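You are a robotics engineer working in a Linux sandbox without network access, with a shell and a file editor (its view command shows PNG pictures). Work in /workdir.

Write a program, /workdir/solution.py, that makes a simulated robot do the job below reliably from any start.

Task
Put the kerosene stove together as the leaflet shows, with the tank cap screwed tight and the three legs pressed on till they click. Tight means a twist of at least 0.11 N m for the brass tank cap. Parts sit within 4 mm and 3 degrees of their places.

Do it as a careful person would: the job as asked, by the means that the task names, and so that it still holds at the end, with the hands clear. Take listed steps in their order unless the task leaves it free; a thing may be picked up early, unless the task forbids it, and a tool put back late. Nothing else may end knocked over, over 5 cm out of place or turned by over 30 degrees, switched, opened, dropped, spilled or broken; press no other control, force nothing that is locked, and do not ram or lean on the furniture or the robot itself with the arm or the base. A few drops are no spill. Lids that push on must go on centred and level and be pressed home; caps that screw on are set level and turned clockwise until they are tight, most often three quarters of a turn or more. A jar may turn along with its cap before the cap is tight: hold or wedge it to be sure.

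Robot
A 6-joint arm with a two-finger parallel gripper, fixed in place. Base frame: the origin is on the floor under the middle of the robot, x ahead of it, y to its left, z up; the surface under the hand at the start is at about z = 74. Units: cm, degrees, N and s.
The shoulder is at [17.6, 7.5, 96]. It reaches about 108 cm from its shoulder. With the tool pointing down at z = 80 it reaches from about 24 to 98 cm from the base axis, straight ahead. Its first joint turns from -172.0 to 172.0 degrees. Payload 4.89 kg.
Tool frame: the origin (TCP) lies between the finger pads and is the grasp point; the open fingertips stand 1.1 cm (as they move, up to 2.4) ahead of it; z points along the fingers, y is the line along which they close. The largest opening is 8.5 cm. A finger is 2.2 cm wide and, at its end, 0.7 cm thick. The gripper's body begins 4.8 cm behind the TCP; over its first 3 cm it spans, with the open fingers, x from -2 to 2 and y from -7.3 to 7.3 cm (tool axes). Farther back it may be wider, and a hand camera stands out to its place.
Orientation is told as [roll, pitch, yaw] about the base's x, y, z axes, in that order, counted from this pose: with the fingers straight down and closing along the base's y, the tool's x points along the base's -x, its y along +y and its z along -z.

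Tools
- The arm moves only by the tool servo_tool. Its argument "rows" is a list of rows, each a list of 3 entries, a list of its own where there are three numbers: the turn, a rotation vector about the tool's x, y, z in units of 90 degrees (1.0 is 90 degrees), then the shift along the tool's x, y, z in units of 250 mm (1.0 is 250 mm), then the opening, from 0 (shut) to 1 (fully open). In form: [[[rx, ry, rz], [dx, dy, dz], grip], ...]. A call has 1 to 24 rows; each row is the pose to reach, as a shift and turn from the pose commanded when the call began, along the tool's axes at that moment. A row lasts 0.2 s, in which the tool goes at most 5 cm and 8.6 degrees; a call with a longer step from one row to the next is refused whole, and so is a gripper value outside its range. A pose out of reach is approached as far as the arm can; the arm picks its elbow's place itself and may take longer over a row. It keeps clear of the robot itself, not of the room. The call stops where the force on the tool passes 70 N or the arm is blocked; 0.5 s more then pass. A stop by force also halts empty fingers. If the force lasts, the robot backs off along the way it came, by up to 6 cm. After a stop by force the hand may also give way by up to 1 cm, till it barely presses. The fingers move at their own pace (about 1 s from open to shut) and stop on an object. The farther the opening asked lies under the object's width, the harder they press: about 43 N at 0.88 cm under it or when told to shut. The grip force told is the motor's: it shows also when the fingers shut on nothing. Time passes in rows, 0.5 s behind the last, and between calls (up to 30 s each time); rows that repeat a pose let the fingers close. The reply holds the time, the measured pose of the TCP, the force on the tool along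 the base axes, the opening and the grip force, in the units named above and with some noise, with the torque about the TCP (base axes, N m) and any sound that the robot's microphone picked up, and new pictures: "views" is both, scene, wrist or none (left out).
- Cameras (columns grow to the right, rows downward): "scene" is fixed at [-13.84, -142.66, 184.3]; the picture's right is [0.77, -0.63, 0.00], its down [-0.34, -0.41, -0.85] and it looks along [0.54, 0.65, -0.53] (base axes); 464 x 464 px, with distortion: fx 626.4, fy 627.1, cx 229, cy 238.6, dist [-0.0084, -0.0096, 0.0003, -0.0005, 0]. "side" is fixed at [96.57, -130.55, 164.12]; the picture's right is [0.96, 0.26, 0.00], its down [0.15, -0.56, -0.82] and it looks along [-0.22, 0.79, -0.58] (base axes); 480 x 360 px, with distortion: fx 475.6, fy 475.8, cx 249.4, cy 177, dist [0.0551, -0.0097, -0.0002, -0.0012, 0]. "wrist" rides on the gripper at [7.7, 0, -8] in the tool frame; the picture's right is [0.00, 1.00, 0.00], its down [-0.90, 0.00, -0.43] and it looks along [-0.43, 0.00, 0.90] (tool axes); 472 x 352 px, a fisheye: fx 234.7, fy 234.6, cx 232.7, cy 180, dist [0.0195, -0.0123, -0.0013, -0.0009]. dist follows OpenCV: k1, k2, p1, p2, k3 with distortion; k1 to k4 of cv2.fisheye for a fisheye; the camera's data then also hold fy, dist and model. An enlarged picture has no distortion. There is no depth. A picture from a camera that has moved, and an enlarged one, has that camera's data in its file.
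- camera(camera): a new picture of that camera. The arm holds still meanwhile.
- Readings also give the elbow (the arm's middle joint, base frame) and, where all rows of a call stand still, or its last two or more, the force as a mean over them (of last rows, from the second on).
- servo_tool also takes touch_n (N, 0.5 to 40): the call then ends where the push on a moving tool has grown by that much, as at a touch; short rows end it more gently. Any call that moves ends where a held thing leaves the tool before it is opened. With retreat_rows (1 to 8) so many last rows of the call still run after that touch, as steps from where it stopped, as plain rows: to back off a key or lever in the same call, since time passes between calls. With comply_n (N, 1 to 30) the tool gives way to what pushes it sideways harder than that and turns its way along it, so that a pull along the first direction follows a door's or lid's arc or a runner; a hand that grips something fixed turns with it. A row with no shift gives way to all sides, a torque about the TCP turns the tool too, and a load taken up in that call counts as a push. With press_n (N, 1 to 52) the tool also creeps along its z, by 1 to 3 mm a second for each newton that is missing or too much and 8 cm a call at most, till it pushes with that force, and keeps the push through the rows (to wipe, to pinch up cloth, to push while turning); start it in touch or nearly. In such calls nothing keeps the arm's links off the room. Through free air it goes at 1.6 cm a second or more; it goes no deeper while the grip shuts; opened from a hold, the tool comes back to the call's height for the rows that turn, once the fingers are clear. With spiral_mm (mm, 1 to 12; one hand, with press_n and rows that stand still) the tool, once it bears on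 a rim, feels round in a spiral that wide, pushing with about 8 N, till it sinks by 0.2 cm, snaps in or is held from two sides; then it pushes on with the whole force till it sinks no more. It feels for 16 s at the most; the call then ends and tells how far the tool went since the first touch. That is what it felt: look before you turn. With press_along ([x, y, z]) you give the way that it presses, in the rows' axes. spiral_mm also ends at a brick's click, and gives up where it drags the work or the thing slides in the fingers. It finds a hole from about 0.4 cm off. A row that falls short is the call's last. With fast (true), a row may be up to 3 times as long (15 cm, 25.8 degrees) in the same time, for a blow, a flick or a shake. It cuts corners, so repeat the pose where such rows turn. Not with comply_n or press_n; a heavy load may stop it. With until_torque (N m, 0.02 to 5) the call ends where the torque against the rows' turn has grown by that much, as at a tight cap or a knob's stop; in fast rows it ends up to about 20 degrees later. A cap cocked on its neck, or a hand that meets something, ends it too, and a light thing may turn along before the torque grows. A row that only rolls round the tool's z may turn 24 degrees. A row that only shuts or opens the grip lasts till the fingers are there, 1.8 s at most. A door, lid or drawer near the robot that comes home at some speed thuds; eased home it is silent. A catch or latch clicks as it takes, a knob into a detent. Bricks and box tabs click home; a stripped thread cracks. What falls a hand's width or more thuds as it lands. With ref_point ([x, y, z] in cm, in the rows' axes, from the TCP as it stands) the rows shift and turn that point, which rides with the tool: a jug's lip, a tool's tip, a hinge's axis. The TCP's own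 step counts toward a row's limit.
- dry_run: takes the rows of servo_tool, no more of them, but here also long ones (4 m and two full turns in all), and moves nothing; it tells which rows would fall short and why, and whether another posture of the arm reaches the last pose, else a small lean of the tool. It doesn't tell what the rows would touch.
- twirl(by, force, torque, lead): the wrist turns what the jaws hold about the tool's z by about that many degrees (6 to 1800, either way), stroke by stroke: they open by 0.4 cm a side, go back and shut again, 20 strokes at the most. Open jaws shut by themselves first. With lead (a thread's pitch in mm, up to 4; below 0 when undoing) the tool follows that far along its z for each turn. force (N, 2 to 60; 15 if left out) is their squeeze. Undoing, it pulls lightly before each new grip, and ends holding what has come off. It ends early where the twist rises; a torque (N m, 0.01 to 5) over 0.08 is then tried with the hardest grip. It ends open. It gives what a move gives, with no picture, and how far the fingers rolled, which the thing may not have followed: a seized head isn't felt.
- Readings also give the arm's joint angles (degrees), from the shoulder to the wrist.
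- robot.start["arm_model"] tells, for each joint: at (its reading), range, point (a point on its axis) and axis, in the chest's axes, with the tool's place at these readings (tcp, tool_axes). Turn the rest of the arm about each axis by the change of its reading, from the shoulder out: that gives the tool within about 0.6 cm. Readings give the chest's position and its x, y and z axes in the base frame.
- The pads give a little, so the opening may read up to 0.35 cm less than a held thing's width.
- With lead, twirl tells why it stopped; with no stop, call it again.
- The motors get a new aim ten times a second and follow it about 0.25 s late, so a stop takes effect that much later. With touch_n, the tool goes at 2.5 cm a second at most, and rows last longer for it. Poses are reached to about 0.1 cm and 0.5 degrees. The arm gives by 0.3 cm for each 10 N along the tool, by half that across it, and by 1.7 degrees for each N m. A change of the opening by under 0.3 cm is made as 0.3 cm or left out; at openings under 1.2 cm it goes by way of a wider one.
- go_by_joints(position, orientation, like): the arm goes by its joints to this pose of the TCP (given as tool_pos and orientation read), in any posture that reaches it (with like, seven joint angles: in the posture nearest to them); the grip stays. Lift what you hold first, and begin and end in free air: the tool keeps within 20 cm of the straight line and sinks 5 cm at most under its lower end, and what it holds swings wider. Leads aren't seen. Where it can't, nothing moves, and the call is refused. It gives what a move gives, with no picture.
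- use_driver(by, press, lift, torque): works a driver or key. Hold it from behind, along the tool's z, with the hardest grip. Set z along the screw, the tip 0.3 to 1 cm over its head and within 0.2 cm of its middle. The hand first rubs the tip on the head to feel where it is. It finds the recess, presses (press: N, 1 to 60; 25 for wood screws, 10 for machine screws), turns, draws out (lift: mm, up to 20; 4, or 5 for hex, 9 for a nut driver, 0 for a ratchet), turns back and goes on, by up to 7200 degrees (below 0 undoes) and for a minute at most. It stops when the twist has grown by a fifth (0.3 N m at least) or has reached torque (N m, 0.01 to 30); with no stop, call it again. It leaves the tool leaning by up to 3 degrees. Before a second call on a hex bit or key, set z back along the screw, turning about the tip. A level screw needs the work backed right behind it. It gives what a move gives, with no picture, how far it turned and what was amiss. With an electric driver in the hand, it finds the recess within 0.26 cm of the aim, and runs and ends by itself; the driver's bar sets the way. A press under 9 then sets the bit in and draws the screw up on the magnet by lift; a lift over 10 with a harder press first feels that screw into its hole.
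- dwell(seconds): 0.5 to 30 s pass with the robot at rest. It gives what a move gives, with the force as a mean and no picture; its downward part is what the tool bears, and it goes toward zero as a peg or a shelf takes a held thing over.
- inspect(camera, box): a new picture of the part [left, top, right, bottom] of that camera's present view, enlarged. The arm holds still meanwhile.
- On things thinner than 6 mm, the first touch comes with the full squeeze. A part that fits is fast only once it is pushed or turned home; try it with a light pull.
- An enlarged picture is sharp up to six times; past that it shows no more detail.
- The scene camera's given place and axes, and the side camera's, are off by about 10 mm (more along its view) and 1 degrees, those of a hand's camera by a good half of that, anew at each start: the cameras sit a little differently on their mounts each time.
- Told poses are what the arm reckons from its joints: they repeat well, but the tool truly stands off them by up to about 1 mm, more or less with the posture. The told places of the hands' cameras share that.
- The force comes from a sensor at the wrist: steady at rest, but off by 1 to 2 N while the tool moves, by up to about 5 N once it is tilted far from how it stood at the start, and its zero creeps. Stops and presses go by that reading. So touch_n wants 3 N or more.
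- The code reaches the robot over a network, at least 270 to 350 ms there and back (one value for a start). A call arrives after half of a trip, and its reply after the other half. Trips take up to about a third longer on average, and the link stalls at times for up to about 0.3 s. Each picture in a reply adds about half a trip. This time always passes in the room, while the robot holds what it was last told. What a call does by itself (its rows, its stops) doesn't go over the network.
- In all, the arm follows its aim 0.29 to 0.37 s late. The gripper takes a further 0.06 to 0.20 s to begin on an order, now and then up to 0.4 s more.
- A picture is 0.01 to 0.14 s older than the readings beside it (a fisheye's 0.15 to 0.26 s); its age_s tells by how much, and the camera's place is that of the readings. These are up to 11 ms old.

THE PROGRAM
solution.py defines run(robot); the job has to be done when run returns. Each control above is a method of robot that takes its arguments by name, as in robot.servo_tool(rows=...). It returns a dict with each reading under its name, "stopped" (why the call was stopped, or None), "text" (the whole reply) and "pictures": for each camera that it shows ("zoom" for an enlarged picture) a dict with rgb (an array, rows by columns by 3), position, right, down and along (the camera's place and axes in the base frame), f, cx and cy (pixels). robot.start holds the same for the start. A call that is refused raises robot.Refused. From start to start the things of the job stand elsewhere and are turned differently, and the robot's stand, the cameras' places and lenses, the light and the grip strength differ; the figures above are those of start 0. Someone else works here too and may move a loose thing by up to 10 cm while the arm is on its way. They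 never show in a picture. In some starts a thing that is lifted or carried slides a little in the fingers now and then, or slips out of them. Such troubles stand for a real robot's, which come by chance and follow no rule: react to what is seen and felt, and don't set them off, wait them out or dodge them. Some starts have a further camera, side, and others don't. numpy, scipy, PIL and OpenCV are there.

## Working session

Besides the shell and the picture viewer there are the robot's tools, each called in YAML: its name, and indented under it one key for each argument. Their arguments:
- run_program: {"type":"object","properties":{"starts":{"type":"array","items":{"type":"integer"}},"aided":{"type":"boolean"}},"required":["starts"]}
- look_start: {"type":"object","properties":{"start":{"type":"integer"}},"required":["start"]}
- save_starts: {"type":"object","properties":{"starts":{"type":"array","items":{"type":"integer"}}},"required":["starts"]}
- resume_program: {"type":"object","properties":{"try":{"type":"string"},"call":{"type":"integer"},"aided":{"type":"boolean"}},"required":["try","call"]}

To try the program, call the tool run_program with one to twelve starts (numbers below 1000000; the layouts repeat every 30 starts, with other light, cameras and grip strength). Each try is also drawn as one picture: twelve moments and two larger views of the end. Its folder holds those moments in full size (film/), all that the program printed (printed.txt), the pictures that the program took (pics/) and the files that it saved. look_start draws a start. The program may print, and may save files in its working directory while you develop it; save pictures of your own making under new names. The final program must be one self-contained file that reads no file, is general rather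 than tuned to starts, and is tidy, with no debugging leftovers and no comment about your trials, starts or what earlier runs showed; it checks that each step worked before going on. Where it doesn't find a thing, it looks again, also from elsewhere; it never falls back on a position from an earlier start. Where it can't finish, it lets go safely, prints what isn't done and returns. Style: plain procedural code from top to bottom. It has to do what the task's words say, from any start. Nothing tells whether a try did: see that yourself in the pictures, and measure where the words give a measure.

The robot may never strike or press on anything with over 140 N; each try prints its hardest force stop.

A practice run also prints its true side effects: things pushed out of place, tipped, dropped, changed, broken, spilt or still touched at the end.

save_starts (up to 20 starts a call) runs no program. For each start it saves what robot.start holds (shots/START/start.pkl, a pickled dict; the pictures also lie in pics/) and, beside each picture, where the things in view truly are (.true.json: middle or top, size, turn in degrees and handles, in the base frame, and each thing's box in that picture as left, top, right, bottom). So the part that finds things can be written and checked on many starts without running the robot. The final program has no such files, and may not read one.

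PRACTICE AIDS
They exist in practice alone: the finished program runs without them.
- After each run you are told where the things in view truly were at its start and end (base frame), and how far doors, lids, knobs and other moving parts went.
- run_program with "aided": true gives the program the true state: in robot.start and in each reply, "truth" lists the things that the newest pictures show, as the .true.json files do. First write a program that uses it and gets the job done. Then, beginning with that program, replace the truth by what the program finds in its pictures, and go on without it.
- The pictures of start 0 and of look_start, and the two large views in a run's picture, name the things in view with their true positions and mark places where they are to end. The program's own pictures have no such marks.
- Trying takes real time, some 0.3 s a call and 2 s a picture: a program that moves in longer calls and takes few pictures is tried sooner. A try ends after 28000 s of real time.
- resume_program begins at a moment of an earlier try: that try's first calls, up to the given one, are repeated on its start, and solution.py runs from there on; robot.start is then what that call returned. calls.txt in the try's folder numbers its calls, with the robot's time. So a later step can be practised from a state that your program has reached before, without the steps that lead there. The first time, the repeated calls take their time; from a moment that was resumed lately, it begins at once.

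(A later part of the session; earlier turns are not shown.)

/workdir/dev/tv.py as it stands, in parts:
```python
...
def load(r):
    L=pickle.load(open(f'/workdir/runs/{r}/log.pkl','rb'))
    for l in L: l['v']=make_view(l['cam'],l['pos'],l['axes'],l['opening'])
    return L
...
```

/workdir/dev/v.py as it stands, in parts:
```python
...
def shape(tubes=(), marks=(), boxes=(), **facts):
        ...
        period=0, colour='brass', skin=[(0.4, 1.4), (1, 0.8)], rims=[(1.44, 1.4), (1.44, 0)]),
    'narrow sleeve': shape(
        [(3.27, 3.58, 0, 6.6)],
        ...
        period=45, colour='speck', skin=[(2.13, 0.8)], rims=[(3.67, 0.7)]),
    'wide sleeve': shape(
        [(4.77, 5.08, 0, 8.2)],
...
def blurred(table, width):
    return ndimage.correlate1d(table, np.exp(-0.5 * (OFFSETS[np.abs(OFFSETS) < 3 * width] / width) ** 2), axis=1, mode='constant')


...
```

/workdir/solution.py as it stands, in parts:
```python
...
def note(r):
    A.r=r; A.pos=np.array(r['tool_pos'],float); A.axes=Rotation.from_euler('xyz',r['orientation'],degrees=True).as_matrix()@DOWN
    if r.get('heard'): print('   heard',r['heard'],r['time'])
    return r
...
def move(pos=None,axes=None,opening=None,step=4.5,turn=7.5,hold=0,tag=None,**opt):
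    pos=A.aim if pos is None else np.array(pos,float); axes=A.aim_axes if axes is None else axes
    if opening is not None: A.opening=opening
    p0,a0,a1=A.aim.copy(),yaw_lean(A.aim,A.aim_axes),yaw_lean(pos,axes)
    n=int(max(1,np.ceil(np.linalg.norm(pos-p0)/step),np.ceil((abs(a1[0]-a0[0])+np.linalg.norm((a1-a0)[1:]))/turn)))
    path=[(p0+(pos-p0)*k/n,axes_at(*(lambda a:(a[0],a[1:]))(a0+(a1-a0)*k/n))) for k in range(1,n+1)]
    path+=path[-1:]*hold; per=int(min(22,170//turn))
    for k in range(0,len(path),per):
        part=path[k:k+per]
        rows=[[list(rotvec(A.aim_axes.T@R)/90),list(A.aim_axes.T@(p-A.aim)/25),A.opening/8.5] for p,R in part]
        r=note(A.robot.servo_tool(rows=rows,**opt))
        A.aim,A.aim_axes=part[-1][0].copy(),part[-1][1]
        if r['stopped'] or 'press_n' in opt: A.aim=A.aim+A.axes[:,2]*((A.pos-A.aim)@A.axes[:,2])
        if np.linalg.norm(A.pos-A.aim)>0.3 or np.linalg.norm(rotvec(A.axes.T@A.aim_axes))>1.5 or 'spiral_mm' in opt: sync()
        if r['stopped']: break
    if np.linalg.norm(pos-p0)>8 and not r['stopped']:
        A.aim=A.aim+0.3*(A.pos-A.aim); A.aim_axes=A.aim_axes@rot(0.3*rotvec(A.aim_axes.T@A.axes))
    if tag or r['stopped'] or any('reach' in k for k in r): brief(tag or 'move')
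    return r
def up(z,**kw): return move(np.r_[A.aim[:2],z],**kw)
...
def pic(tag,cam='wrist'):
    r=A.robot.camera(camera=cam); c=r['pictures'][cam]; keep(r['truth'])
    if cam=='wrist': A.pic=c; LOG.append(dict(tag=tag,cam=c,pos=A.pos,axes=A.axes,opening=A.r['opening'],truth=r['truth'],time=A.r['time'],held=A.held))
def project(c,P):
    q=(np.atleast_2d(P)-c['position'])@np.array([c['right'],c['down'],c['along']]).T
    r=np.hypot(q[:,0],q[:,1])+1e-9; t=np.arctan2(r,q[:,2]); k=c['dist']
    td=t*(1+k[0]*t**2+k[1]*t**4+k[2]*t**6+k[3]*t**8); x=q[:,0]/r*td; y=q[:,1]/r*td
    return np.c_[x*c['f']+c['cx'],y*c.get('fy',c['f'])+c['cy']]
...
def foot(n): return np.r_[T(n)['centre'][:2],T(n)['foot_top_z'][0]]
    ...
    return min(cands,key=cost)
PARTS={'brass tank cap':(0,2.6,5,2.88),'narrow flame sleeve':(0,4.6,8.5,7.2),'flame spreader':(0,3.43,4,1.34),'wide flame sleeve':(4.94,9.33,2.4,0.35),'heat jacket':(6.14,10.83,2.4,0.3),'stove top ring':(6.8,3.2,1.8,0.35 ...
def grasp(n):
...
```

```bash
cd /workdir/dev; python3 - <<'E'
import re,collections,numpy as np
D=collections.defaultdict(list)
for l in open('o.txt'):
    m=re.match(r'(\w+) (\w+) (\w+) ([\d.]+) \[(.*?)\] t([\d.]+)/(\d+)( y(\S+))?',l)
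    if m: D[m[1],m[2]].append((float(m[4]),*map(float,m[5].split()),float(m[6])-float(m[7]),float(m[9] or 0)))
    else: print(l.strip())
for k,v in D.items():
    v=np.array(v)
    if k[1]!='3above': print(k,len(v),'score min/med',v[:,0].min(),np.median(v[:,0]).round(2),'mean',v[:,1:].mean(0).round(2),'max',abs(v[:,1:]).max(0).round(2))
E
grep "4placed" o.txt | grep -E "^(cap|leg|top)" | cut -c1-120
```

```text
('cap', '1hover') 9 score min/med 0.57 0.64 mean [-0.04 -0.01  0.05  0.    0.  ] max [0.17 0.08 0.05 0.   0.  ]
('cap', '2grip') 9 score min/med 0.48 0.52 mean [-0.05 -0.01 -0.06  0.26  0.  ] max [0.14 0.09 0.13 0.9  0.  ]
('cap', '4placed') 9 score min/med 0.48 0.61 mean [-0.06  0.05  0.08  0.21  0.  ] max [0.2  0.18 0.23 0.4  0.  ]
('jacket', '1hover') 10 score min/med 0.51 0.62 mean [0.05 0.05 0.   0.   0.  ] max [0.13 0.17 0.   0.   0.  ]
('jacket', '2grip') 9 score min/med 0.52 0.68 mean [ 0.04  0.03 -0.02  0.17  0.  ] max [0.14 0.1  0.09 0.5  0.  ]
('jacket', '4placed') 9 score min/med 0.56 0.66 mean [0.   0.01 0.   0.22 0.  ] max [0.13 0.11 0.08 0.3  0.  ]
('leg', '1hover') 27 score min/med 0.4 0.52 mean [-0.02  0.02  0.    0.    0.  ] max [0.17 0.16 0.   0.   0.  ]
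('leg', '2grip') 27 score min/med 0.38 0.46 mean [ 0.03  0.04 -0.05  0.76  0.  ] max [0.21 0.21 0.4  1.7  0.  ]
('leg', '4placed') 27 score min/med 0.41 0.56 mean [ 0.06  0.07 -0.02  0.82  0.  ] max [0.31 0.23 0.37 2.2  0.  ]
('narrow', '1hover') 10 score min/med 0.48 0.62 mean [0.05 0.05 0.   0.   0.  ] max [0.19 0.2  0.   0.   0.  ]
('narrow', '2grip') 9 score min/med 0.47 0.59 mean [0.03 0.07 0.02 0.14 0.  ] max [0.16 0.18 0.08 0.3  0.  ]
('narrow', '4placed') 9 score min/med 0.53 0.61 mean [-0.02  0.02  0.05  0.5   0.  ] max [0.12 0.11 0.1  0.9  0.  ]
('pan', '1hover') 9 score min/med 0.61 0.71 mean [0.01 0.04 0.   0.   0.03] max [0.1  0.18 0.   0.   0.3 ]
('pan', '2grip') 9 score min/med 0.62 0.66 mean [0.02 0.04 0.01 0.18 0.01] max [0.19 0.19 0.06 0.3  0.4 ]
('pan', '4placed') 9 score min/med 0.51 0.57 mean [-0.02  0.02  0.05  0.2   0.04] max [0.13 0.15 0.11 0.4  0.4 ]
('spreader', '1hover') 9 score min/med 0.64 0.71 mean [ 0.07 -0.01  0.    0.   -0.09] max [0.22 0.13 0.   0.   0.5 ]
('spreader', '2grip') 9 score min/med 0.6 0.65 mean [0.07 0.02 0.04 0.6  0.02] max [0.17 0.12 0.11 1.   0.5 ]
('spreader', '4placed') 9 score min/med 0.72 0.8 mean [ 0.07  0.02 -0.07  0.48  0.02] max [0.22 0.14 0.14 0.8  0.6 ]
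('top', '1hover') 11 score min/med 0.52 0.65 mean [0.02 0.03 0.05 0.   0.27] max [0.11 0.15 0.05 0.   0.5 ]
('top', '2grip') 11 score min/med 0.02 0.61 mean [-0.87 -0.91  0.09  0.65  0.35] max [5.04 6.71 0.83 4.   1.2 ]
('top', '4placed') 9 score min/med 0.61 0.68 mean [ 0.03  0.02 -0.11  0.14 -0.18] max [0.18 0.13 0.18 0.2  1.4 ]
('wide', '1hover') 10 score min/med 0.42 0.54 mean [0.07 0.01 0.   0.   0.  ] max [0.16 0.18 0.   0.   0.  ]
('wide', '2grip') 9 score min/med 0.43 0.54 mean [ 0.09  0.01 -0.01  0.41  0.  ] max [0.2  0.16 0.13 0.9  0.  ]
('wide', '4placed') 9 score min/med 0.56 0.63 mean [-0.07  0.02 -0.11  1.68  0.  ] max [0.17 0.15 0.31 3.1  0.  ]
cap 4placed t0 0.61 [-0.19 -0.08  0.23] t0.1/0  tank 0.57 412 [0.05 0.   0.  ] t0.0/0 y-0.3
cap 4placed t3 0.67 [0.03 0.06 0.05] t0.2/0  tank 0.58 429 [0.13 0.12 0.  ] t0.0/0 y+0.2
cap 4placed t8 0.63 [-0.2  -0.01  0.14] t0.1/0  tank 0.58 429 [-0.01  0.    0.  ] t0.0/0 y+0.6
cap 4placed 12 0.63 [-0.14  0.15  0.09] t0.1/0  tank 0.59 398 [-0.03  0.06  0.  ] t0.0/0 y+0.2
cap 4placed t2 0.54 [-0.05  0.15 -0.03] t0.4/0  tank 0.63 581 [-0.11  0.12  0.  ] t0.0/0 y-0.3
cap 4placed t1 0.57 [-0.09  0.18  0.2 ] t0.4/0  tank 0.49 374 [-0.   0.1  0. ] t0.0/0 y-0.0
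cap 4placed t5 0.61 [0.   0.06 0.07] t0.0/0  tank 0.50 381 [0.02 0.05 0.  ] t0.0/0 y-0.3
cap 4placed t9 0.66 [0.05 0.03 0.01] t0.2/0  tank 0.57 430 [0.07 0.05 0.  ] t0.0/0 y-0.0
cap 4placed 19 0.48 [ 0.01 -0.05 -0.06] t0.4/0  tank 0.58 562 [-0.03 -0.04  0.  ] t0.0/0 y+0.6
leg 4placed t0 0.56 [ 0.08  0.04 -0.22] t0.4/0  tank 0.64 131 [0.05 0.02 0.  ] t0.0/0 y+0.3
leg 4placed t0 0.59 [ 0.02 -0.05  0.01] t0.3/0  tank 0.61 145 [ 0.1  -0.19  0.  ] t0.0/0 y-0.7
leg 4placed t0 0.53 [ 0.11  0.17 -0.18] t1.8/0  tank 0.56 152 [0.14 0.13 0.  ] t0.0/0 y+0.7
leg 4placed t3 0.47 [ 0.19  0.13 -0.33] t0.5/0  tank 0.62 121 [0.16 0.09 0.  ] t0.0/0 y+0.6
leg 4placed t3 0.67 [ 0.29 -0.06  0.05] t1.4/0  tank 0.54 141 [0.2  0.03 0.  ] t0.0/0 y-0.9
leg 4placed t3 0.64 [0.31 0.17 0.07] t1.9/0  tank 0.60 136 [0.27 0.11 0.  ] t0.0/0 y+0.3
leg 4placed t8 0.55 [ 0.02  0.03 -0.16] t0.4/0  tank 0.72 129 [-0.04 -0.04  0.  ] t0.0/0 y+0.7
leg 4placed t8 0.59 [-0.06  0.04  0.14] t0.2/0  tank 0.61 154 [ 0.  -0.1  0. ] t0.0/0 y-0.2
leg 4placed t8 0.60 [-0.01  0.04 -0.07] t0.4/0  tank 0.63 158 [-0.02 -0.02  0.  ] t0.0/0 y+0.6
leg 4placed 12 0.45 [-0.03  0.15 -0.17] t0.5/0  tank 0.61 116 [-0.05  0.07  0.  ] t0.0/0 y+0.7
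leg 4placed 12 0.62 [0.01 0.05 0.12] t0.2/0  tank 0.58 150 [ 0.04 -0.01  0.  ] t0.0/0 y-0.4
leg 4placed 12 0.62 [-0.07  0.12  0.01] t0.4/0  tank 0.62 149 [0.02 0.12 0.  ] t0.0/0 y+0.7
leg 4placed t2 0.48 [-0.08  0.23 -0.25] t0.3/0  tank 0.61 128 [-0.15  0.19  0.  ] t0.0/0 y-0.0
leg 4placed t2 0.58 [-0.14  0.15  0.15] t0.6/0  tank 0.58 142 [-0.05  0.04  0.  ] t0.0/0 y-1.3
leg 4placed t2 0.57 [-0.12  0.1   0.05] t0.4/0  tank 0.53 144 [-0.05  0.22  0.  ] t0.0/0 y+0.2
leg 4placed t1 0.47 [ 0.12  0.22 -0.37] t0.5/0  tank 0.57 124 [-0.06  0.06  0.  ] t0.0/0 y+0.6
leg 4placed t1 0.50 [0.   0.03 0.25] t2.1/0  tank 0.54 139 [-0.09  0.04  0.  ] t0.0/0 y-0.1
leg 4placed t1 0.59 [0.04 0.03 0.15] t0.2/0  tank 0.52 148 [0.04 0.08 0.  ] t0.0/0 y+0.2
leg 4placed t5 0.52 [ 0.09  0.16 -0.31] t0.4/0  tank 0.70 118 [0.03 0.04 0.  ] t0.0/0 y-0.3
leg 4placed t5 0.54 [0.02 0.02 0.01] t0.5/0  tank 0.57 136 [ 0.14 -0.09  0.  ] t0.0/0 y-1.3
leg 4placed t5 0.52 [ 0.05 -0.04  0.07] t0.2/0  tank 0.53 143 [0.1  0.11 0.  ] t0.0/0 y+0.3
leg 4placed t9 0.50 [ 0.1   0.11 -0.11] t0.3/0  tank 0.63 123 [0.   0.09 0.  ] t0.0/0 y+0.4
leg 4placed t9 0.62 [ 0.16 -0.05  0.15] t1.7/0  tank 0.59 136 [ 0.12 -0.07  0.  ] t0.0/0 y-0.8
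leg 4placed t9 0.62 [0.18 0.21 0.08] t1.8/0  tank 0.61 136 [ 0.04 -0.01  0.  ] t0.0/0 y+0.1
leg 4placed 19 0.41 [-0.04  0.07 -0.22] t0.5/0  tank 0.58 125 [-0.07  0.02  0.  ] t0.0/0 y+0.5
leg 4placed 19 0.47 [ 0.19 -0.19  0.16] t2.2/0  tank 0.54 135 [ 0.02 -0.11  0.  ] t0.0/0 y-0.3
leg 4placed 19 0.67 [0.07 0.09 0.3 ] t2.1/0  tank 0.53 127 [0.06 0.14 0.  ] t0.0/0 y+0.4
top 4placed t0 0.68 [ 0.   -0.06 -0.06] t0.1/0 y-0.3  tank 0.00 152 [0.14 0.13 0.  ] t0.0/0 y+0.7
top 4placed t3 0.70 [ 0.18  0.04 -0.08] t0.2/0 y-0.5  tank 0.22 33 [0.29 0.14 0.  ] t0.0/0 y+0.4
top 4placed t8 0.68 [-0.07 -0.03 -0.03] t0.1/0 y-1.4  tank 0.00 158 [-0.02 -0.02  0.  ] t0.0/0 y+0.6
top 4placed 12 0.73 [-0.01  0.04 -0.05] t0.2/0 y+0.3  tank 0.21 21 [-0.13  0.32  0.  ] t0.0/0 y+1.2
top 4placed t2 0.61 [-0.02  0.11 -0.16] t0.2/0 y-0.8  tank 0.21 20 [-0.14  0.3   0.  ] t0.0/0 y+0.1
top 4placed t1 0.63 [ 0.06  0.13 -0.16] t0.2/0 y-0.6  tank 0.26 25 [-0.13  0.43  0.  ] t0.0/0 y+0.4
top 4placed t5 0.67 [ 0.01 -0.03 -0.12] t0.1/0 y+1.2  tank 0.21 27 [0.17 0.12 0.  ] t0.0/0 y+0.2
top 4placed t9 0.70 [ 0.06  0.03 -0.12] t0.1/0 y+0.7  tank 0.08 15 [ 0.01 -0.03  0.  ] t0.0/0 y+0.3
top 4placed 19 0.63 [ 0.02 -0.01 -0.18] t0.1/0 y-0.2  tank 0.19 15 [-0.    0.16  0.  ] t0.0/0 y+0.5
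```

```bash
cd /workdir; for r in runs/018_*; do echo == $r; grep -E "^(turn|twirl)" $r/printed.txt | cut -c1-190; done; ls runs/018_start0; python3 - <<'E'
import pickle
for k in (0,1,3,5,8,9,12,19):
    L=pickle.load(open(f'runs/018_start{k}/log.pkl','rb'))
    print(k,[(t['centre'][:2],t['yaw']) for l in L if l['tag'] in('above brass tank cap','placed brass tank cap') for t in l['truth'] if t['name']=='stove tank'],L[-1]['time'])
E
cat dev/e4.py | head -60; grep -h -i "twirl\|rolled" runs/00[789]*/printed.txt runs/01[01]*/printed.txt | cut -c1-600 | head -12
```

```text
== runs/018_start0
turn: t=74.8 p=[64.78, -6.63, 83.35] o=[0.1, 0.0, -120.0] F=[2.5, 2.7, 2.4] w=2.88 g=42.6 None
twirl: t=104.6 p=[64.61, -6.66, 83.26] o=[0.4, 0.0, -159.9] F=[0.5, 0.4, -0.4] w=4.35 g=0.0 None
twirl: t=141.5 p=[64.59, -6.61, 83.23] o=[-0.1, -0.3, -12.8] F=[0.2, 0.1, 0.0] w=4.32 g=0.1 the twist at the wrist rose to the torque asked for
== runs/018_start1
turn: t=82.4 p=[59.71, -1.76, 83.35] o=[-0.3, -0.1, -120.3] F=[-3.5, -0.6, 3.5] w=2.88 g=44.1 None
twirl: t=113.6 p=[59.76, -1.7, 83.13] o=[0.0, -0.4, -160.3] F=[0.4, 0.7, 0.3] w=4.25 g=0.1 None
twirl: t=151.4 p=[59.83, -1.74, 83.08] o=[-0.5, 0.1, -14.2] F=[0.5, 0.1, 0.0] w=4.28 g=0.0 the twist at the wrist rose to the torque asked for
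== runs/018_start12
turn: t=81.7 p=[54.76, 3.17, 83.75] o=[0.1, 0.1, -119.8] F=[-0.4, 0.5, 2.7] w=2.84 g=56.4 None
twirl: t=112.2 p=[54.75, 3.21, 83.71] o=[-0.3, 0.4, -160.1] F=[-0.1, 0.4, 0.2] w=4.24 g=0.0 None
twirl: t=149.8 p=[54.74, 3.21, 83.65] o=[0.4, -0.1, -14.1] F=[0.0, -0.1, 0.3] w=4.24 g=0.1 the twist at the wrist rose to the torque asked for
== runs/018_start19
turn: t=81.1 p=[55.73, -8.01, 83.33] o=[0.0, -0.1, -120.3] F=[-3.8, 0.6, 4.0] w=2.85 g=56.9 None
twirl: t=111.6 p=[55.79, -7.98, 83.13] o=[-0.1, -0.6, -160.3] F=[0.2, -0.5, 0.0] w=4.22 g=0.1 None
twirl: t=139.0 p=[55.74, -7.97, 83.08] o=[-0.6, -0.2, -118.9] F=[0.4, -0.4, -0.2] w=4.22 g=0.0 the twist at the wrist rose to the torque asked for
== runs/018_start3
turn: t=81.8 p=[64.86, -1.89, 83.43] o=[0.0, 0.2, -120.2] F=[-1.0, -2.5, 3.8] w=2.84 g=59.0 None
twirl: t=112.3 p=[64.85, -1.86, 83.25] o=[-0.3, 0.1, -160.2] F=[0.4, -0.6, 0.5] w=4.24 g=0.1 None
twirl: t=149.4 p=[64.87, -1.82, 83.2] o=[-0.1, 0.1, -9.4] F=[0.4, 0.0, 0.9] w=4.24 g=0.2 the twist at the wrist rose to the torque asked for
== runs/018_start5
turn: t=83.8 p=[64.74, -1.81, 83.4] o=[0.2, 0.1, -120.1] F=[-0.2, -0.5, 5.0] w=2.89 g=55.6 None
twirl: t=114.0 p=[64.7, -1.8, 83.33] o=[0.3, 0.0, -159.9] F=[1.0, -0.3, -0.2] w=4.26 g=0.0 None
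twirl: t=151.1 p=[64.79, -1.83, 83.3] o=[0.0, -0.2, -28.1] F=[0.8, 0.0, 0.1] w=4.26 g=0.0 the twist at the wrist rose to the torque asked for
== runs/018_start8
turn: t=78.6 p=[59.75, -6.8, 83.36] o=[0.0, 0.1, -120.2] F=[-2.6, -1.6, 1.3] w=2.88 g=53.2 None
twirl: t=109.2 p=[59.8, -6.75, 83.19] o=[0.4, -0.2, -159.8] F=[0.4, 0.0, 0.6] w=4.25 g=0.0 None
twirl: t=146.3 p=[59.83, -6.76, 83.14] o=[-0.5, -0.2, -7.7] F=[0.2, -0.2, 0.7] w=4.25 g=0.1 the twist at the wrist rose to the torque asked for
== runs/018_start9
turn: t=79.0 p=[59.74, -6.81, 83.37] o=[0.1, 0.1, -120.0] F=[-0.3, 0.2, 3.1] w=2.87 g=58.7 None
twirl: t=108.8 p=[59.75, -6.88, 83.18] o=[-0.3, 0.2, -160.1] F=[0.2, 0.2, 0.1] w=4.21 g=0.1 None
twirl: t=145.2 p=[59.7, -6.81, 83.1] o=[0.3, 0.1, -8.7] F=[-0.3, -0.5, -0.1] w=4.23 g=0.1 the twist at the wrist rose to the torque asked for
calls.txt
film
film.png
log.pkl
pics
printed.txt
solution.py
0 [([75.0, -5.0], -90.0), ([74.9, -5.1], -91.0)] 471.8
1 [([70.0, 0.0], -90.0), ([70.1, -0.4], -92.0)] 519.1
3 [([75.0, 0.0], -90.0), ([75.1, -0.9], -95.0)] 518.1
5 [([75.0, 0.0], -90.0), ([75.0, -0.1], -90.0)] 531.6
8 [([70.0, -5.0], -90.0), ([70.0, -5.1], -91.0)] 513.8
9 [([70.0, -5.0], -90.0), ([70.1, -5.9], -95.0)] 489.7
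12 [([65.0, 5.0], -90.0), ([65.1, 4.6], -93.0)] 504.7
19 [([65.9, -5.7], -87.0), ([66.0, -5.9], -89.0)] 495.4
def main(robot):
    init(robot); S['off']=np.array([0.06,0.1])
    tank=C('stove tank'); neck=tank+10.95*D(190.2)
    c=C('brass tank cap')
    over(c,0,102,5); up(80); up(76.7,tag='at cap'); grip(0,'grip'); up(82,tag='lift'); pic('cap'); zoom('cap',S['p']-[0,0,2],3)
    over(neck,100,102); up(86); pic('cap'); zoom('cap',S['p']-[0,0,3],4)
    up(82,step=0.2,touch_n=4,tag='touch'); dwell('dw'); look('cap')
    zoom('cap',np.r_[neck,82],6,'scene')
    for k in range(16):
        r=move(R=ori(100-20*(k+1)),astep=10,press_n=5,until_torque=0.2,tag=f'turn{k}')
        if r['stopped'] and 'torque' in r['stopped']: break
    dwell('dw'); look('cap','tank'); zoom('cap',np.r_[neck,82],6,'scene')
    grip(3.8,'open'); up(100); look('cap','tank')
fingers rolled: 400.0
twirl: t=74.2 p=[54.85, 3.09, 83.19] o=[0.0, 0.6, -19.9] F=[-0.5, -0.1, 0.4] T=[0.02, -0.07, 0.0] w=4.22 g=0.2 None {'mean force': [-0.5, -0.12, 0.31], 'fingers rolled': 300.0, 'strokes': 3}
twirl: t=103.9 p=[54.85, 3.11, 83.13] o=[0.1, 0.7, -27.7] F=[-0.4, -0.3, 0.4] T=[0.06, -0.06, 0.0] w=4.29 g=0.0 the twist at the wrist rose to the torque asked for {'mean force': [-0.51, -0.27, 0.36], 'fingers rolled': 228.0, 'strokes': 4}
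fingers rolled: 228.0
```

```bash
cd /workdir; grep -h -E "^(touch|spiral|press|   heard)" runs/018_start{0,12,3}/printed.txt | cut -c1-200 | head -90
```

```text
touch expect 83.45: t=72.2 p=[64.66, -6.72, 83.43] o=[0.1, 0.0, -0.3] F=[-0.1, -0.2, 0.4] w=2.88 g=42.8 stopped in row 11: the force on the tool changed by as much as was asked; the commanded pose now
touch expect 88.10: t=172.3 p=[74.99, -5.01, 88.07] o=[-0.2, 0.0, 0.2] F=[0.0, 0.6, 0.4] w=7.2 g=41.6 stopped in row 12: the force on the tool changed by as much as was asked; the commanded pose now l
touch expect 92.87: t=203.2 p=[74.88, -5.13, 92.91] o=[0.2, 0.0, -0.3] F=[0.3, -0.1, 0.7] w=1.34 g=42.3 stopped in row 12: the force on the tool changed by as much as was asked; the commanded pose now
touch expect 92.70: t=238.9 p=[75.02, -0.21, 92.75] o=[-0.1, -0.1, 0.0] F=[0.1, 0.4, 0.3] w=0.35 g=39.5 stopped in row 12: the force on the tool changed by as much as was asked; the commanded pose now
touch expect 94.25: t=277.1 p=[74.91, -11.14, 94.19] o=[0.2, 0.0, 0.0] F=[0.5, 1.0, 0.2] w=0.38 g=39.3 stopped in row 13: the force on the tool changed by as much as was asked; the commanded pose now 
touch expect 90.16: t=312.2 p=[85.77, -5.23, 90.21] o=[0.0, 0.0, 49.0] F=[-0.1, 0.5, -0.2] w=1.63 g=41.9 stopped in row 11: the force on the tool changed by as much as was asked; the commanded pose no
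press12: t=314.1 p=[85.81, -5.23, 90.19] o=[0.0, -0.1, 49.0] F=[-1.5, 1.4, 10.9] w=1.63 g=42.0 None
   heard snap 316.0
press22: t=316.0 p=[85.77, -5.24, 90.07] o=[0.0, -0.2, 49.0] F=[-2.9, 1.5, 20.8] w=1.63 g=42.1 None
touch expect 90.21: t=350.4 p=[69.66, 4.46, 90.25] o=[-0.2, 0.0, -61.1] F=[0.5, 0.5, 0.5] w=1.63 g=42.3 stopped in row 12: the force on the tool changed by as much as was asked; the commanded pose now
press12: t=352.3 p=[69.68, 4.49, 90.22] o=[-0.1, -0.2, -61.0] F=[0.3, 0.4, 11.1] w=1.63 g=42.2 None
   heard snap 354.2
press22: t=354.2 p=[69.69, 4.44, 90.12] o=[-0.1, 0.1, -61.0] F=[0.6, 1.2, 21.6] w=1.63 g=42.0 None
touch expect 90.17: t=388.5 p=[69.49, -14.21, 90.22] o=[0.0, 0.1, 58.7] F=[-0.2, 0.7, 0.4] w=1.63 g=42.0 stopped in row 12: the force on the tool changed by as much as was asked; the commanded pose no
press12: t=390.4 p=[69.52, -14.23, 90.19] o=[0.1, 0.1, 58.7] F=[-1.9, 1.5, 13.0] w=1.63 g=42.1 None
   heard snap 392.3
press22: t=392.3 p=[69.44, -14.23, 90.08] o=[-0.2, -0.1, 58.7] F=[-4.5, 2.1, 20.8] w=1.63 g=42.5 None
touch expect 95.50: t=432.9 p=[71.75, -11.29, 95.71] o=[1.5, 0.1, -27.9] F=[0.2, 0.2, -1.9] w=0.29 g=38.5 stopped in row 11: the force on the tool changed by as much as was asked; the commanded pose n
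touch expect 95.55: t=464.6 p=[74.9, -5.08, 95.49] o=[0.0, 0.1, 44.0] F=[0.3, 0.4, -1.3] w=2.69 g=42.6 stopped in row 12: the force on the tool changed by as much as was asked; the commanded pose now 
touch expect 83.88: t=78.9 p=[54.77, 3.17, 83.82] o=[0.0, 0.1, 0.1] F=[-0.1, 0.2, 0.6] w=2.84 g=56.5 stopped in row 11: the force on the tool changed by as much as was asked; the commanded pose now li
touch expect 88.00: t=184.4 p=[65.21, 4.58, 88.04] o=[0.0, 0.0, 0.0] F=[0.4, -0.2, 0.3] w=7.16 g=54.3 stopped in row 12: the force on the tool changed by as much as was asked; the commanded pose now l
touch expect 92.80: t=216.3 p=[65.09, 4.54, 92.8] o=[0.0, 0.0, 0.0] F=[0.1, 0.0, 0.4] w=1.36 g=56.7 stopped in row 12: the force on the tool changed by as much as was asked; the commanded pose now lie
touch expect 92.83: t=250.6 p=[65.22, 9.41, 92.75] o=[-0.1, 0.1, -0.1] F=[0.0, -0.5, 0.9] w=0.4 g=53.1 stopped in row 12: the force on the tool changed by as much as was asked; the commanded pose now 
touch expect 94.29: t=286.8 p=[64.94, 10.73, 94.22] o=[-0.1, 0.0, -0.1] F=[0.5, -0.6, 0.2] w=0.32 g=52.4 stopped in row 12: the force on the tool changed by as much as was asked; the commanded pose no
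touch expect 90.19: t=322.6 p=[75.87, 4.12, 90.22] o=[-0.1, -0.1, 47.2] F=[0.4, -0.2, 0.5] w=1.64 g=55.7 stopped in row 11: the force on the tool changed by as much as was asked; the commanded pose no
press12: t=324.6 p=[75.9, 4.12, 90.21] o=[0.0, -0.1, 47.2] F=[-1.1, -0.1, 10.7] w=1.64 g=55.9 None
press22: t=326.6 p=[75.95, 4.12, 90.19] o=[0.0, 0.0, 47.2] F=[-2.5, 0.4, 20.1] w=1.64 g=55.9 None
   heard snap 328.6
press32: t=328.6 p=[75.95, 4.13, 90.11] o=[0.0, 0.0, 47.1] F=[-5.0, 0.5, 31.2] w=1.68 g=55.8 None
touch expect 90.26: t=363.9 p=[60.2, 14.15, 90.34] o=[0.0, 0.1, -63.2] F=[0.1, -0.6, 0.1] w=1.64 g=56.5 stopped in row 11: the force on the tool changed by as much as was asked; the commanded pose now
press12: t=365.9 p=[60.22, 14.15, 90.31] o=[-0.1, 0.2, -63.2] F=[-1.5, -0.6, 11.7] w=1.68 g=56.3 None
   heard snap 368.0
press22: t=368.0 p=[60.15, 14.15, 90.21] o=[0.2, 0.1, -63.2] F=[-8.4, -0.2, 20.9] w=1.68 g=55.9 None
touch expect 90.09: t=404.4 p=[59.22, -4.47, 90.25] o=[-0.2, -0.1, 57.1] F=[1.0, -1.9, -1.2] w=1.64 g=56.4 stopped in row 11: the force on the tool changed by as much as was asked; the commanded pose 
   heard snap 406.4
press12: t=406.4 p=[59.28, -4.51, 90.05] o=[-0.2, 0.0, 57.2] F=[0.7, -0.8, 10.7] w=1.64 g=55.9 None
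touch expect 95.53: t=448.1 p=[61.79, -1.58, 96.47] o=[1.6, 0.2, -28.2] F=[0.4, -1.2, -2.8] w=0.28 g=51.9 stopped in row 7: the force on the tool changed by as much as was asked; the commanded pose no
touch expect 95.58: t=454.6 p=[61.79, -1.57, 96.41] o=[1.6, 0.2, -28.3] F=[0.3, -1.1, -3.0] w=0.28 g=52.0 stopped in row 8: the force on the tool changed by as much as was asked; the commanded pose no
touch expect 95.63: t=461.1 p=[61.77, -1.59, 96.36] o=[1.6, 0.2, -28.3] F=[1.0, -1.0, -4.1] w=0.28 g=51.8 stopped in row 8: the force on the tool changed by as much as was asked; the commanded pose no
touch expect 95.48: t=497.3 p=[65.11, 4.57, 95.42] o=[-0.2, -0.1, 41.9] F=[0.2, -1.0, -2.4] w=2.64 g=56.5 stopped in row 11: the force on the tool changed by as much as was asked; the commanded pose n
touch expect 83.52: t=79.0 p=[64.88, -1.85, 83.51] o=[-0.1, 0.2, -0.3] F=[0.6, 0.4, 0.4] w=2.84 g=59.0 stopped in row 11: the force on the tool changed by as much as was asked; the commanded pose now 
touch expect 88.06: t=183.3 p=[75.03, -0.85, 88.06] o=[0.1, -0.2, 0.0] F=[0.9, 0.3, 0.5] w=7.16 g=55.4 stopped in row 12: the force on the tool changed by as much as was asked; the commanded pose now 
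touch expect 92.86: t=215.8 p=[75.05, -1.0, 92.89] o=[0.0, 0.1, 0.1] F=[0.3, 0.5, 1.7] w=1.36 g=58.7 stopped in row 11: the force on the tool changed by as much as was asked; the commanded pose now li
touch expect 92.86: t=252.6 p=[75.14, -5.71, 92.74] o=[0.1, 0.1, 0.1] F=[0.4, 0.1, 1.1] w=0.4 g=54.8 stopped in row 12: the force on the tool changed by as much as was asked; the commanded pose now li
touch expect 94.47: t=289.6 p=[75.27, -7.06, 94.28] o=[0.0, 0.1, -0.4] F=[-0.4, -0.4, 1.0] w=0.4 g=54.8 stopped in row 12: the force on the tool changed by as much as was asked; the commanded pose now
touch expect 90.08: t=324.2 p=[85.86, -1.88, 91.27] o=[0.0, 0.0, 44.8] F=[1.0, 0.8, -0.7] w=1.64 g=57.9 stopped in row 4: the force on the tool changed by as much as was asked; the commanded pose now 
spiral: t=342.8 p=[85.75, -1.98, 90.13] o=[-0.5, -0.2, 44.1] F=[3.4, 0.5, 5.0] w=1.64 g=58.1 None
press12: t=344.9 p=[85.74, -2.01, 90.11] o=[-0.4, -0.3, 45.0] F=[3.1, 1.3, 9.9] w=1.64 g=58.2 None
press22: t=346.9 p=[85.72, -2.02, 90.09] o=[-0.4, -0.4, 45.0] F=[1.2, 1.2, 22.5] w=1.64 g=58.3 None
   heard snap 348.9
press32: t=348.9 p=[85.83, -1.95, 90.02] o=[-0.4, 0.2, 45.1] F=[3.5, 4.5, 32.6] w=1.64 g=57.7 None
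touch expect 90.21: t=386.2 p=[70.54, 8.94, 90.29] o=[0.2, 0.0, -65.0] F=[0.9, 0.7, 0.6] w=1.68 g=58.4 stopped in row 11: the force on the tool changed by as much as was asked; the commanded pose now 
press12: t=388.3 p=[70.56, 8.9, 90.27] o=[0.3, 0.2, -65.0] F=[-0.7, 1.7, 10.8] w=1.68 g=58.4 None
   heard snap 390.3
press22: t=390.3 p=[70.61, 8.92, 90.18] o=[0.1, 0.1, -65.0] F=[0.1, 1.9, 21.4] w=1.68 g=57.8 None
touch expect 90.16: t=426.8 p=[68.94, -9.81, 90.17] o=[0.0, 0.2, 54.8] F=[0.6, 0.1, 0.8] w=1.68 g=57.9 stopped in row 11: the force on the tool changed by as much as was asked; the commanded pose now 
press12: t=428.9 p=[69.0, -9.82, 90.16] o=[0.0, 0.2, 54.8] F=[-0.6, 0.5, 11.3] w=1.68 g=58.2 None
press22: t=430.9 p=[68.99, -9.82, 90.14] o=[-0.2, 0.1, 54.8] F=[-1.1, 0.5, 21.4] w=1.68 g=58.0 None
   heard snap 432.9
press32: t=432.9 p=[68.98, -9.8, 90.05] o=[-0.2, 0.2, 54.9] F=[-3.1, 1.8, 32.5] w=1.68 g=58.1 None
touch expect 96.58: t=476.6 p=[72.75, 5.5, 96.62] o=[-1.3, 0.1, 20.9] F=[-0.6, -0.3, -2.1] w=0.2 g=52.8 stopped in row 12: the force on the tool changed by as much as was asked; the commanded pose now
touch expect 95.99: t=510.8 p=[75.17, -0.84, 95.95] o=[-0.1, -0.2, 39.9] F=[0.3, 0.0, -1.6] w=2.68 g=59.1 stopped in row 12: the force on the tool changed by as much as was asked; the commanded pose n
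```

```bash
cd /workdir/dev; cat > core.py <<'E'
"""Puts the kerosene stove together, guided by the wrist camera and by touch.

Each part has a model of tubes, boxes and painted circles. Parts are found by colour and outline, and their poses are
measured by fitting the model's edges to the picture: on the table, in the fingers and on the stove.
Lengths are in cm, angles in degrees. A part's origin is the middle of its foot.
"""
from types import SimpleNamespace as Record

import cv2
import numpy as np
from scipy import ndimage
from scipy.spatial.transform import Rotation

TABLE = 74.0
TABLE_MIDDLE, TABLE_REACH = np.array([70.0, -5.0, TABLE]), (45, 75)
UP = np.array([0.0, 0.0, 1.0])
FINGERS_DOWN = np.diag([-1.0, 1.0, -1.0])
SHOULDER = np.array([6.0, 0.0, 96.0])
FULL_OPENING = 8.5
LONGEST_STRETCH = 80.3
OFFSETS = np.arange(-20, 20.1, 0.5)
LEGS = ['leg 1', 'leg 2', 'leg 3']
ORDER = ['cap', 'narrow sleeve', 'spreader', 'wide sleeve', 'jacket', *LEGS, 'top ring', 'pan support']

state = Record()


class Retry(Exception):
    """The present step went wrong and has to begin again."""


class Unfinished(Exception):
    """The job cannot go on."""


# ---------------------------------------------------------------- geometry

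def rot(vector):
    return Rotation.from_rotvec(vector, degrees=True).as_matrix()


def rotvec(matrix):
    return Rotation.from_matrix(matrix).as_rotvec(degrees=True)


def spin(angle):
    return rot([0, 0, angle])


def heading(angle):
    return np.array([np.cos(np.radians(angle)), np.sin(np.radians(angle)), 0])


def wrap(angle, period=360):
    return (angle + period / 2) % period - period / 2


def length(vector):
    return float(np.linalg.norm(vector))


def bearing(point):
    return np.degrees(np.arctan2(point[1] - SHOULDER[1], point[0] - SHOULDER[0]))


def lean_of(direction, upright=UP):
    """The rotation vector that takes upright to direction."""
    axis = np.cross(upright, direction)
    return axis * np.degrees(np.arctan2(length(axis), upright @ direction)) / max(length(axis), 1e-9)


def yaw_of(axes):
    return np.degrees(np.arctan2(axes[1, 0] - axes[0, 1], axes[0, 0] + axes[1, 1]))


def tilt_of(thing):
    return length(lean_of(thing.axes[:, 2]))


def around(radius, angles):
    return [tuple(radius * heading(angle)[:2]) for angle in angles]


def circle(radius, z, x=0, y=0):
    """Points on a level circle, and their outward directions."""
    count = int(min(10 + 22 * radius, 120))
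    angles = (np.arange(count) + 0.5) * 2 * np.pi / count
    outward = np.c_[np.cos(angles), np.sin(angles), np.zeros(count)]
    return [x, y, z] + radius * outward, outward


# ---------------------------------------------------------------- models of the parts

def model(tubes=(), marks=(), boxes=(), bulk=(), **facts):
    """tubes and bulk: (inner, outer, low, high[, x, y]); marks: (radius, z[, x, y]); boxes: (middle, half sizes).

    Edge points carry their tangent and the normals of the two faces that meet there.
    """
    tubes, bulk = (np.array([(*tube, 0, 0)[:6] for tube in some]).reshape(-1, 6) for some in (tubes, [*tubes, *bulk]))
    edges = []
    for inner, outer, low, high, x, y in tubes:
        for radius, side in [(outer, 1), (inner, -1)] if inner else [(outer, 1)]:
            points, outward = circle(radius, low, x, y)
            tangents = np.cross(UP, outward)
            edges.append((points, tangents, side * outward, -UP))
            edges.append((points + (high - low) * UP, tangents, -UP if inner else outward, UP))
    for mark in marks:
        points, outward = circle(*mark)
        edges.append((points, np.cross(UP, outward), UP, -UP))
    for middle, half in boxes:
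        for axis in range(3):
            along, a, b = np.roll(np.diag(half), axis, 0)
            steps = np.linspace(-0.95, 0.95, int(5 * along.sum()) + 1)[:, None]
            for p, q in ((a, b), (a, -b), (-a, b), (-a, -b)):
                edges.append((middle + p + q + steps * along, along / along.sum(), p, q))
    return Record(tubes=tubes, bulk=bulk, edges=np.hstack([np.broadcast_arrays(*edge) for edge in edges]),
                  height=bulk[:, 3].max(), radius=(bulk[:, 1] + np.hypot(*bulk[:, 4:].T)).max(), **facts)


STUDS = around(10.8, (0, 120, 240))
NECK = around(10.4, [190])[0]
PEGS = [(x, 0, 1.4) for x in (-5.8, 0, 5.8)]

# period: the turn after which a part looks the same (0 if round). skin: circles (radius, z) that show its colour.
# rims: circles that show as edges from afar.
MODELS = {
    'tank': model(
        tubes=[(0, 12.48, 0, 4.5), (0, 6.83, 9.45, 10.2), (0, 1.0, 5, 7.3, *NECK)],
        marks=[(3.89, 10.15), (2.96, 10.2), (0.75, 7.65, *NECK)] + [(0.28, 6.55, *p) for p in STUDS]
        + [(0.28, 10.4, *p) for p in around(4.2, range(18, 360, 36))],
        bulk=[(0, 2, 5, 8, *around(12, [145])[0])],
        period=360, colour='green', skin=[(10, 5), (11.7, 4)], rims=[(6.83, 10.2), (3.89, 10.2), (2.96, 10.2)]),
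    'cap': model(
        tubes=[(0, 1.44, 0.05, 1.48)],
        period=0, colour='brass', skin=[(0.4, 1.4), (1, 0.8)], rims=[(1.44, 1.4), (1.44, 0)]),
    'narrow sleeve': model(
        tubes=[(3.27, 3.58, 0, 6.6)],
        period=0, colour='brown', skin=[(3.4, 6.6), (3.4, 3)], rims=[(3.58, 6.6), (3.27, 6.6)]),
    'spreader': model(
        tubes=[(0, 3.67, 0.63, 0.8), (0, 0.68, 0.8, 2.05)],
        marks=[(0.26, 0.8, *p) for p in around(2.13, range(0, 360, 45))],
        period=45, colour='speck', skin=[(2.13, 0.8)], rims=[(3.67, 0.7)]),
    'wide sleeve': model(
        tubes=[(4.77, 5.08, 0, 8.2)],
        period=0, colour='grey', skin=[(4.9, 6), (4.9, 2)], rims=[(4.77, 8.2), (5, 0)]),
    'jacket': model(
        tubes=[(5.97, 6.28, 0, 9.8)],
        period=0, colour='blue', skin=[(6.1, 9), (6.1, 3)], rims=[(6.28, 9.8), (6.1, 0)]),
    'board': model(
        boxes=[([0, 0, 0.68], [8.48, 2.98, 0.68])], bulk=[(0, 3.6, 0, 1.4, x, 0) for x in (-6, -2, 2, 6)],
        period=180, colour='wood', skin=[(1.2, 1.3), (2.5, 1.3), (5, 1.3), (8, 1.3)], rims=[]),
    'leg': model(
        tubes=[(0, 0.725, 0, 13.1), (0, 0.94, 13.1, 13.2), (0, 0.39, 13.2, 14.2)],
        period=0, colour=None, skin=[], rims=[]),
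    'top ring': model(
        tubes=[(7.03, 12.2, 0, 0.3), (6.78, 7.03, 0, 1.7)], marks=[(0.565, 0.15, *p) for p in STUDS],
        period=120, colour='green', skin=[(8, 0.3), (11.5, 0.3)], rims=[(12.2, 0.3), (6.78, 0)]),
    'pan support': model(
        tubes=[(7.26, 7.95, 0, 0.53)], boxes=[([0, 0, 2.5], [9.3, 0.16, 0.66]), ([0, 0, 2.5], [0.16, 9.3, 0.66])],
        bulk=[(0, 9.3, 0, 3.2)],
        period=90, colour='black', skin=[(7.6, 0.4)], rims=[(7.95, 0.5), (7.26, 0)]),
}

# Lowest and highest (brightness, red / green, blue / green) with the table top taken as white,
# and the share of a part's skin that usually shows the colour.
COLOURS = {
    'green': ((0.1, 0, 0.3), (1.2, 0.7, 0.95), 0.85),
    'blue': ((0.05, 0, 1.3), (1.2, 1.1, 9), 0.85),
    'brass': ((0.25, 0.9, 0), (2, 1.8, 0.52), 0.85),
    'wood': ((0.25, 1.28, 0.48), (1, 1.8, 0.8), 0.4),
    'brown': ((0.05, 1.1, 0.5), (0.8, 1.9, 0.95), 0.85),
    'grey': ((0.1, 0.88, 0.88), (0.8, 1.08, 1.17), 0.75),
    'speck': ((0, 0.8, 0.8), (0.8, 1.15, 1.25), 0.25),
    'black': ((0, 0.8, 0.65), (0.45, 1.25, 1.2), 0.8),
    'table': ((0.4, 0.9, 0.85), (3, 1.1, 1.15), 1),
}


def handling(wall, tip, width, approach, release, seat, lead):
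    """wall: radius of the wall that is pinched (0: gripped across the middle); tip: fingertips' height over the foot;
    width, approach, release: openings; seat: the foot's height over the table when fitted; lead: the height over the
    seat from which the part is lined up.
    """
    return Record(wall=wall, tip=tip, width=width, approach=approach, release=release, seat=seat, lead=lead)


HANDLING = {
    'cap': handling(0, 0.32, 2.88, 5.0, 5.0, 6.85, 3.5),
    'narrow sleeve': handling(0, 3.0, 7.16, 8.5, 8.5, 9.4, 2.5),
    'spreader': handling(0, 1.03, 1.35, 4.0, 3.5, 15.4, 2.5),
    'wide sleeve': handling(4.94, 6.85, 0.35, 2.4, 1.6, 9.4, 2.5),
    'jacket': handling(6.14, 8.35, 0.35, 2.4, 1.6, 9.4, 2.5),
    'leg': handling(0, 8.7, 1.6, 4.0, 4.0, 5.1, 4.5),
    'top ring': handling(6.85, 0.55, 0.3, 1.8, 1.4, 18.2, 2.5),
    'pan support': handling(0, 0.6, 2.69, 4.5, 4.0, 18.5, 2.5),
}


def new_thing(name, pos, axes=np.eye(3)):
    kind = name.rstrip(' 123')
    return Record(name=name, kind=kind, model=MODELS[kind], handling=HANDLING.get(kind),
                  pos=np.array(pos, float), axes=axes, fitted=name == 'tank')


def others(name):
    return [thing for thing in state.things.values() if thing.name != name]


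def stove():
    return [thing for thing in state.things.values() if thing.fitted]


def corners_of(thing):
    """Points that span the room a thing takes."""
    rings = [circle(outer, z, x, y)[0][::3] for _, outer, low, high, x, y in thing.model.bulk for z in (low, high)]
    return thing.pos + np.vstack(rings) @ thing.axes.T


def shift_things(things, shift, turn=np.eye(3), pivot=np.zeros(3)):
    for thing in things:
        thing.pos, thing.axes = pivot + turn @ (thing.pos - pivot) + shift, turn @ thing.axes


# ---------------------------------------------------------------- pictures

def make_view(picture):
    left, _, right = np.linalg.svd(np.array([picture['right'], picture['down'], picture['along']]).T)
    return Record(image=cv2.GaussianBlur(picture['rgb'].astype(np.float32), (0, 0), 0.7),
                  place=np.array(picture['position'], float), axes=left @ right,
                  focal=np.array([picture['f'], picture.get('fy', picture['f'])]),
                  middle=np.array([picture['cx'], picture['cy']]),
                  fisheye=picture['dist'] if picture.get('model') == 'fisheye' else None,
                  hand_pos=state.pos, hand_axes=state.axes, opening=state.reply['opening'], tints={})


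def eye_of(view):
    """The camera's place, corrected by how it was found to sit on its mount."""
    return view.place + view.axes @ state.mount[:3]


def project(view, points):
    local = (points - eye_of(view)) @ (view.axes @ rot(state.mount[3:]))
    if view.fisheye is None:
        scale = 1 / np.maximum(local[..., 2], 0.5)
    else:
        off_axis = np.hypot(local[..., 0], local[..., 1]) + 1e-9
        angle = np.minimum(np.arctan2(off_axis, local[..., 2]), 1.3)
        scale = angle * np.polyval([*view.fisheye[::-1], 1], angle ** 2) / off_axis
    return local[..., :2] * scale[..., None] * view.focal + view.middle


def sample(image, pixels):
    """The image's values at a list or a grid of pixels; zero outside it."""
    values = cv2.remap(image, pixels.astype(np.float32).reshape(len(pixels), -1, 2), None, cv2.INTER_LINEAR)
    return values.reshape(pixels.shape[:-1] + image.shape[2:])


def fingertip(opening):
    """How far the fingertips stand ahead of the TCP."""
    return 2.43 - 1.29 * (opening / FULL_OPENING) ** 2


def cover(mask, view, points):
    pixels = np.clip(project(view, points), -3000, 3000).round().astype(np.int32)
    cv2.fillConvexPoly(mask, cv2.convexHull(pixels), 0)


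def clear_mask(view):
    """One where the picture shows the room, zero on the gripper and outside the lens."""
    mask = np.ones(view.image.shape[:2], np.uint8)
    if view.fisheye is not None:
        mask = cv2.circle(0 * mask, [int(c) for c in view.middle], int(1.03 * view.focal[0]), 1, -1)
    gap, tip = view.opening / 2, fingertip(view.opening)
    finger = 1.1, [(gap + 0.1, tip - 0.2), (gap + 0.7, tip - 0.2), (gap + 0.1, tip - 5), (gap + 2, tip - 5)]
    linkage = 1.5, [(gap + 0.5, tip - 4.8), (gap + 2.8, tip - 4.6), (7.3, -6), (7.3, -9), (gap / 3 + 0.6, -7)]
    palm = 3.6, [(0, -6.3), (5, -6.3), (0, -10), (5, -10)]
    for side in (1, -1):
        for depth, profile in (finger, linkage, palm):
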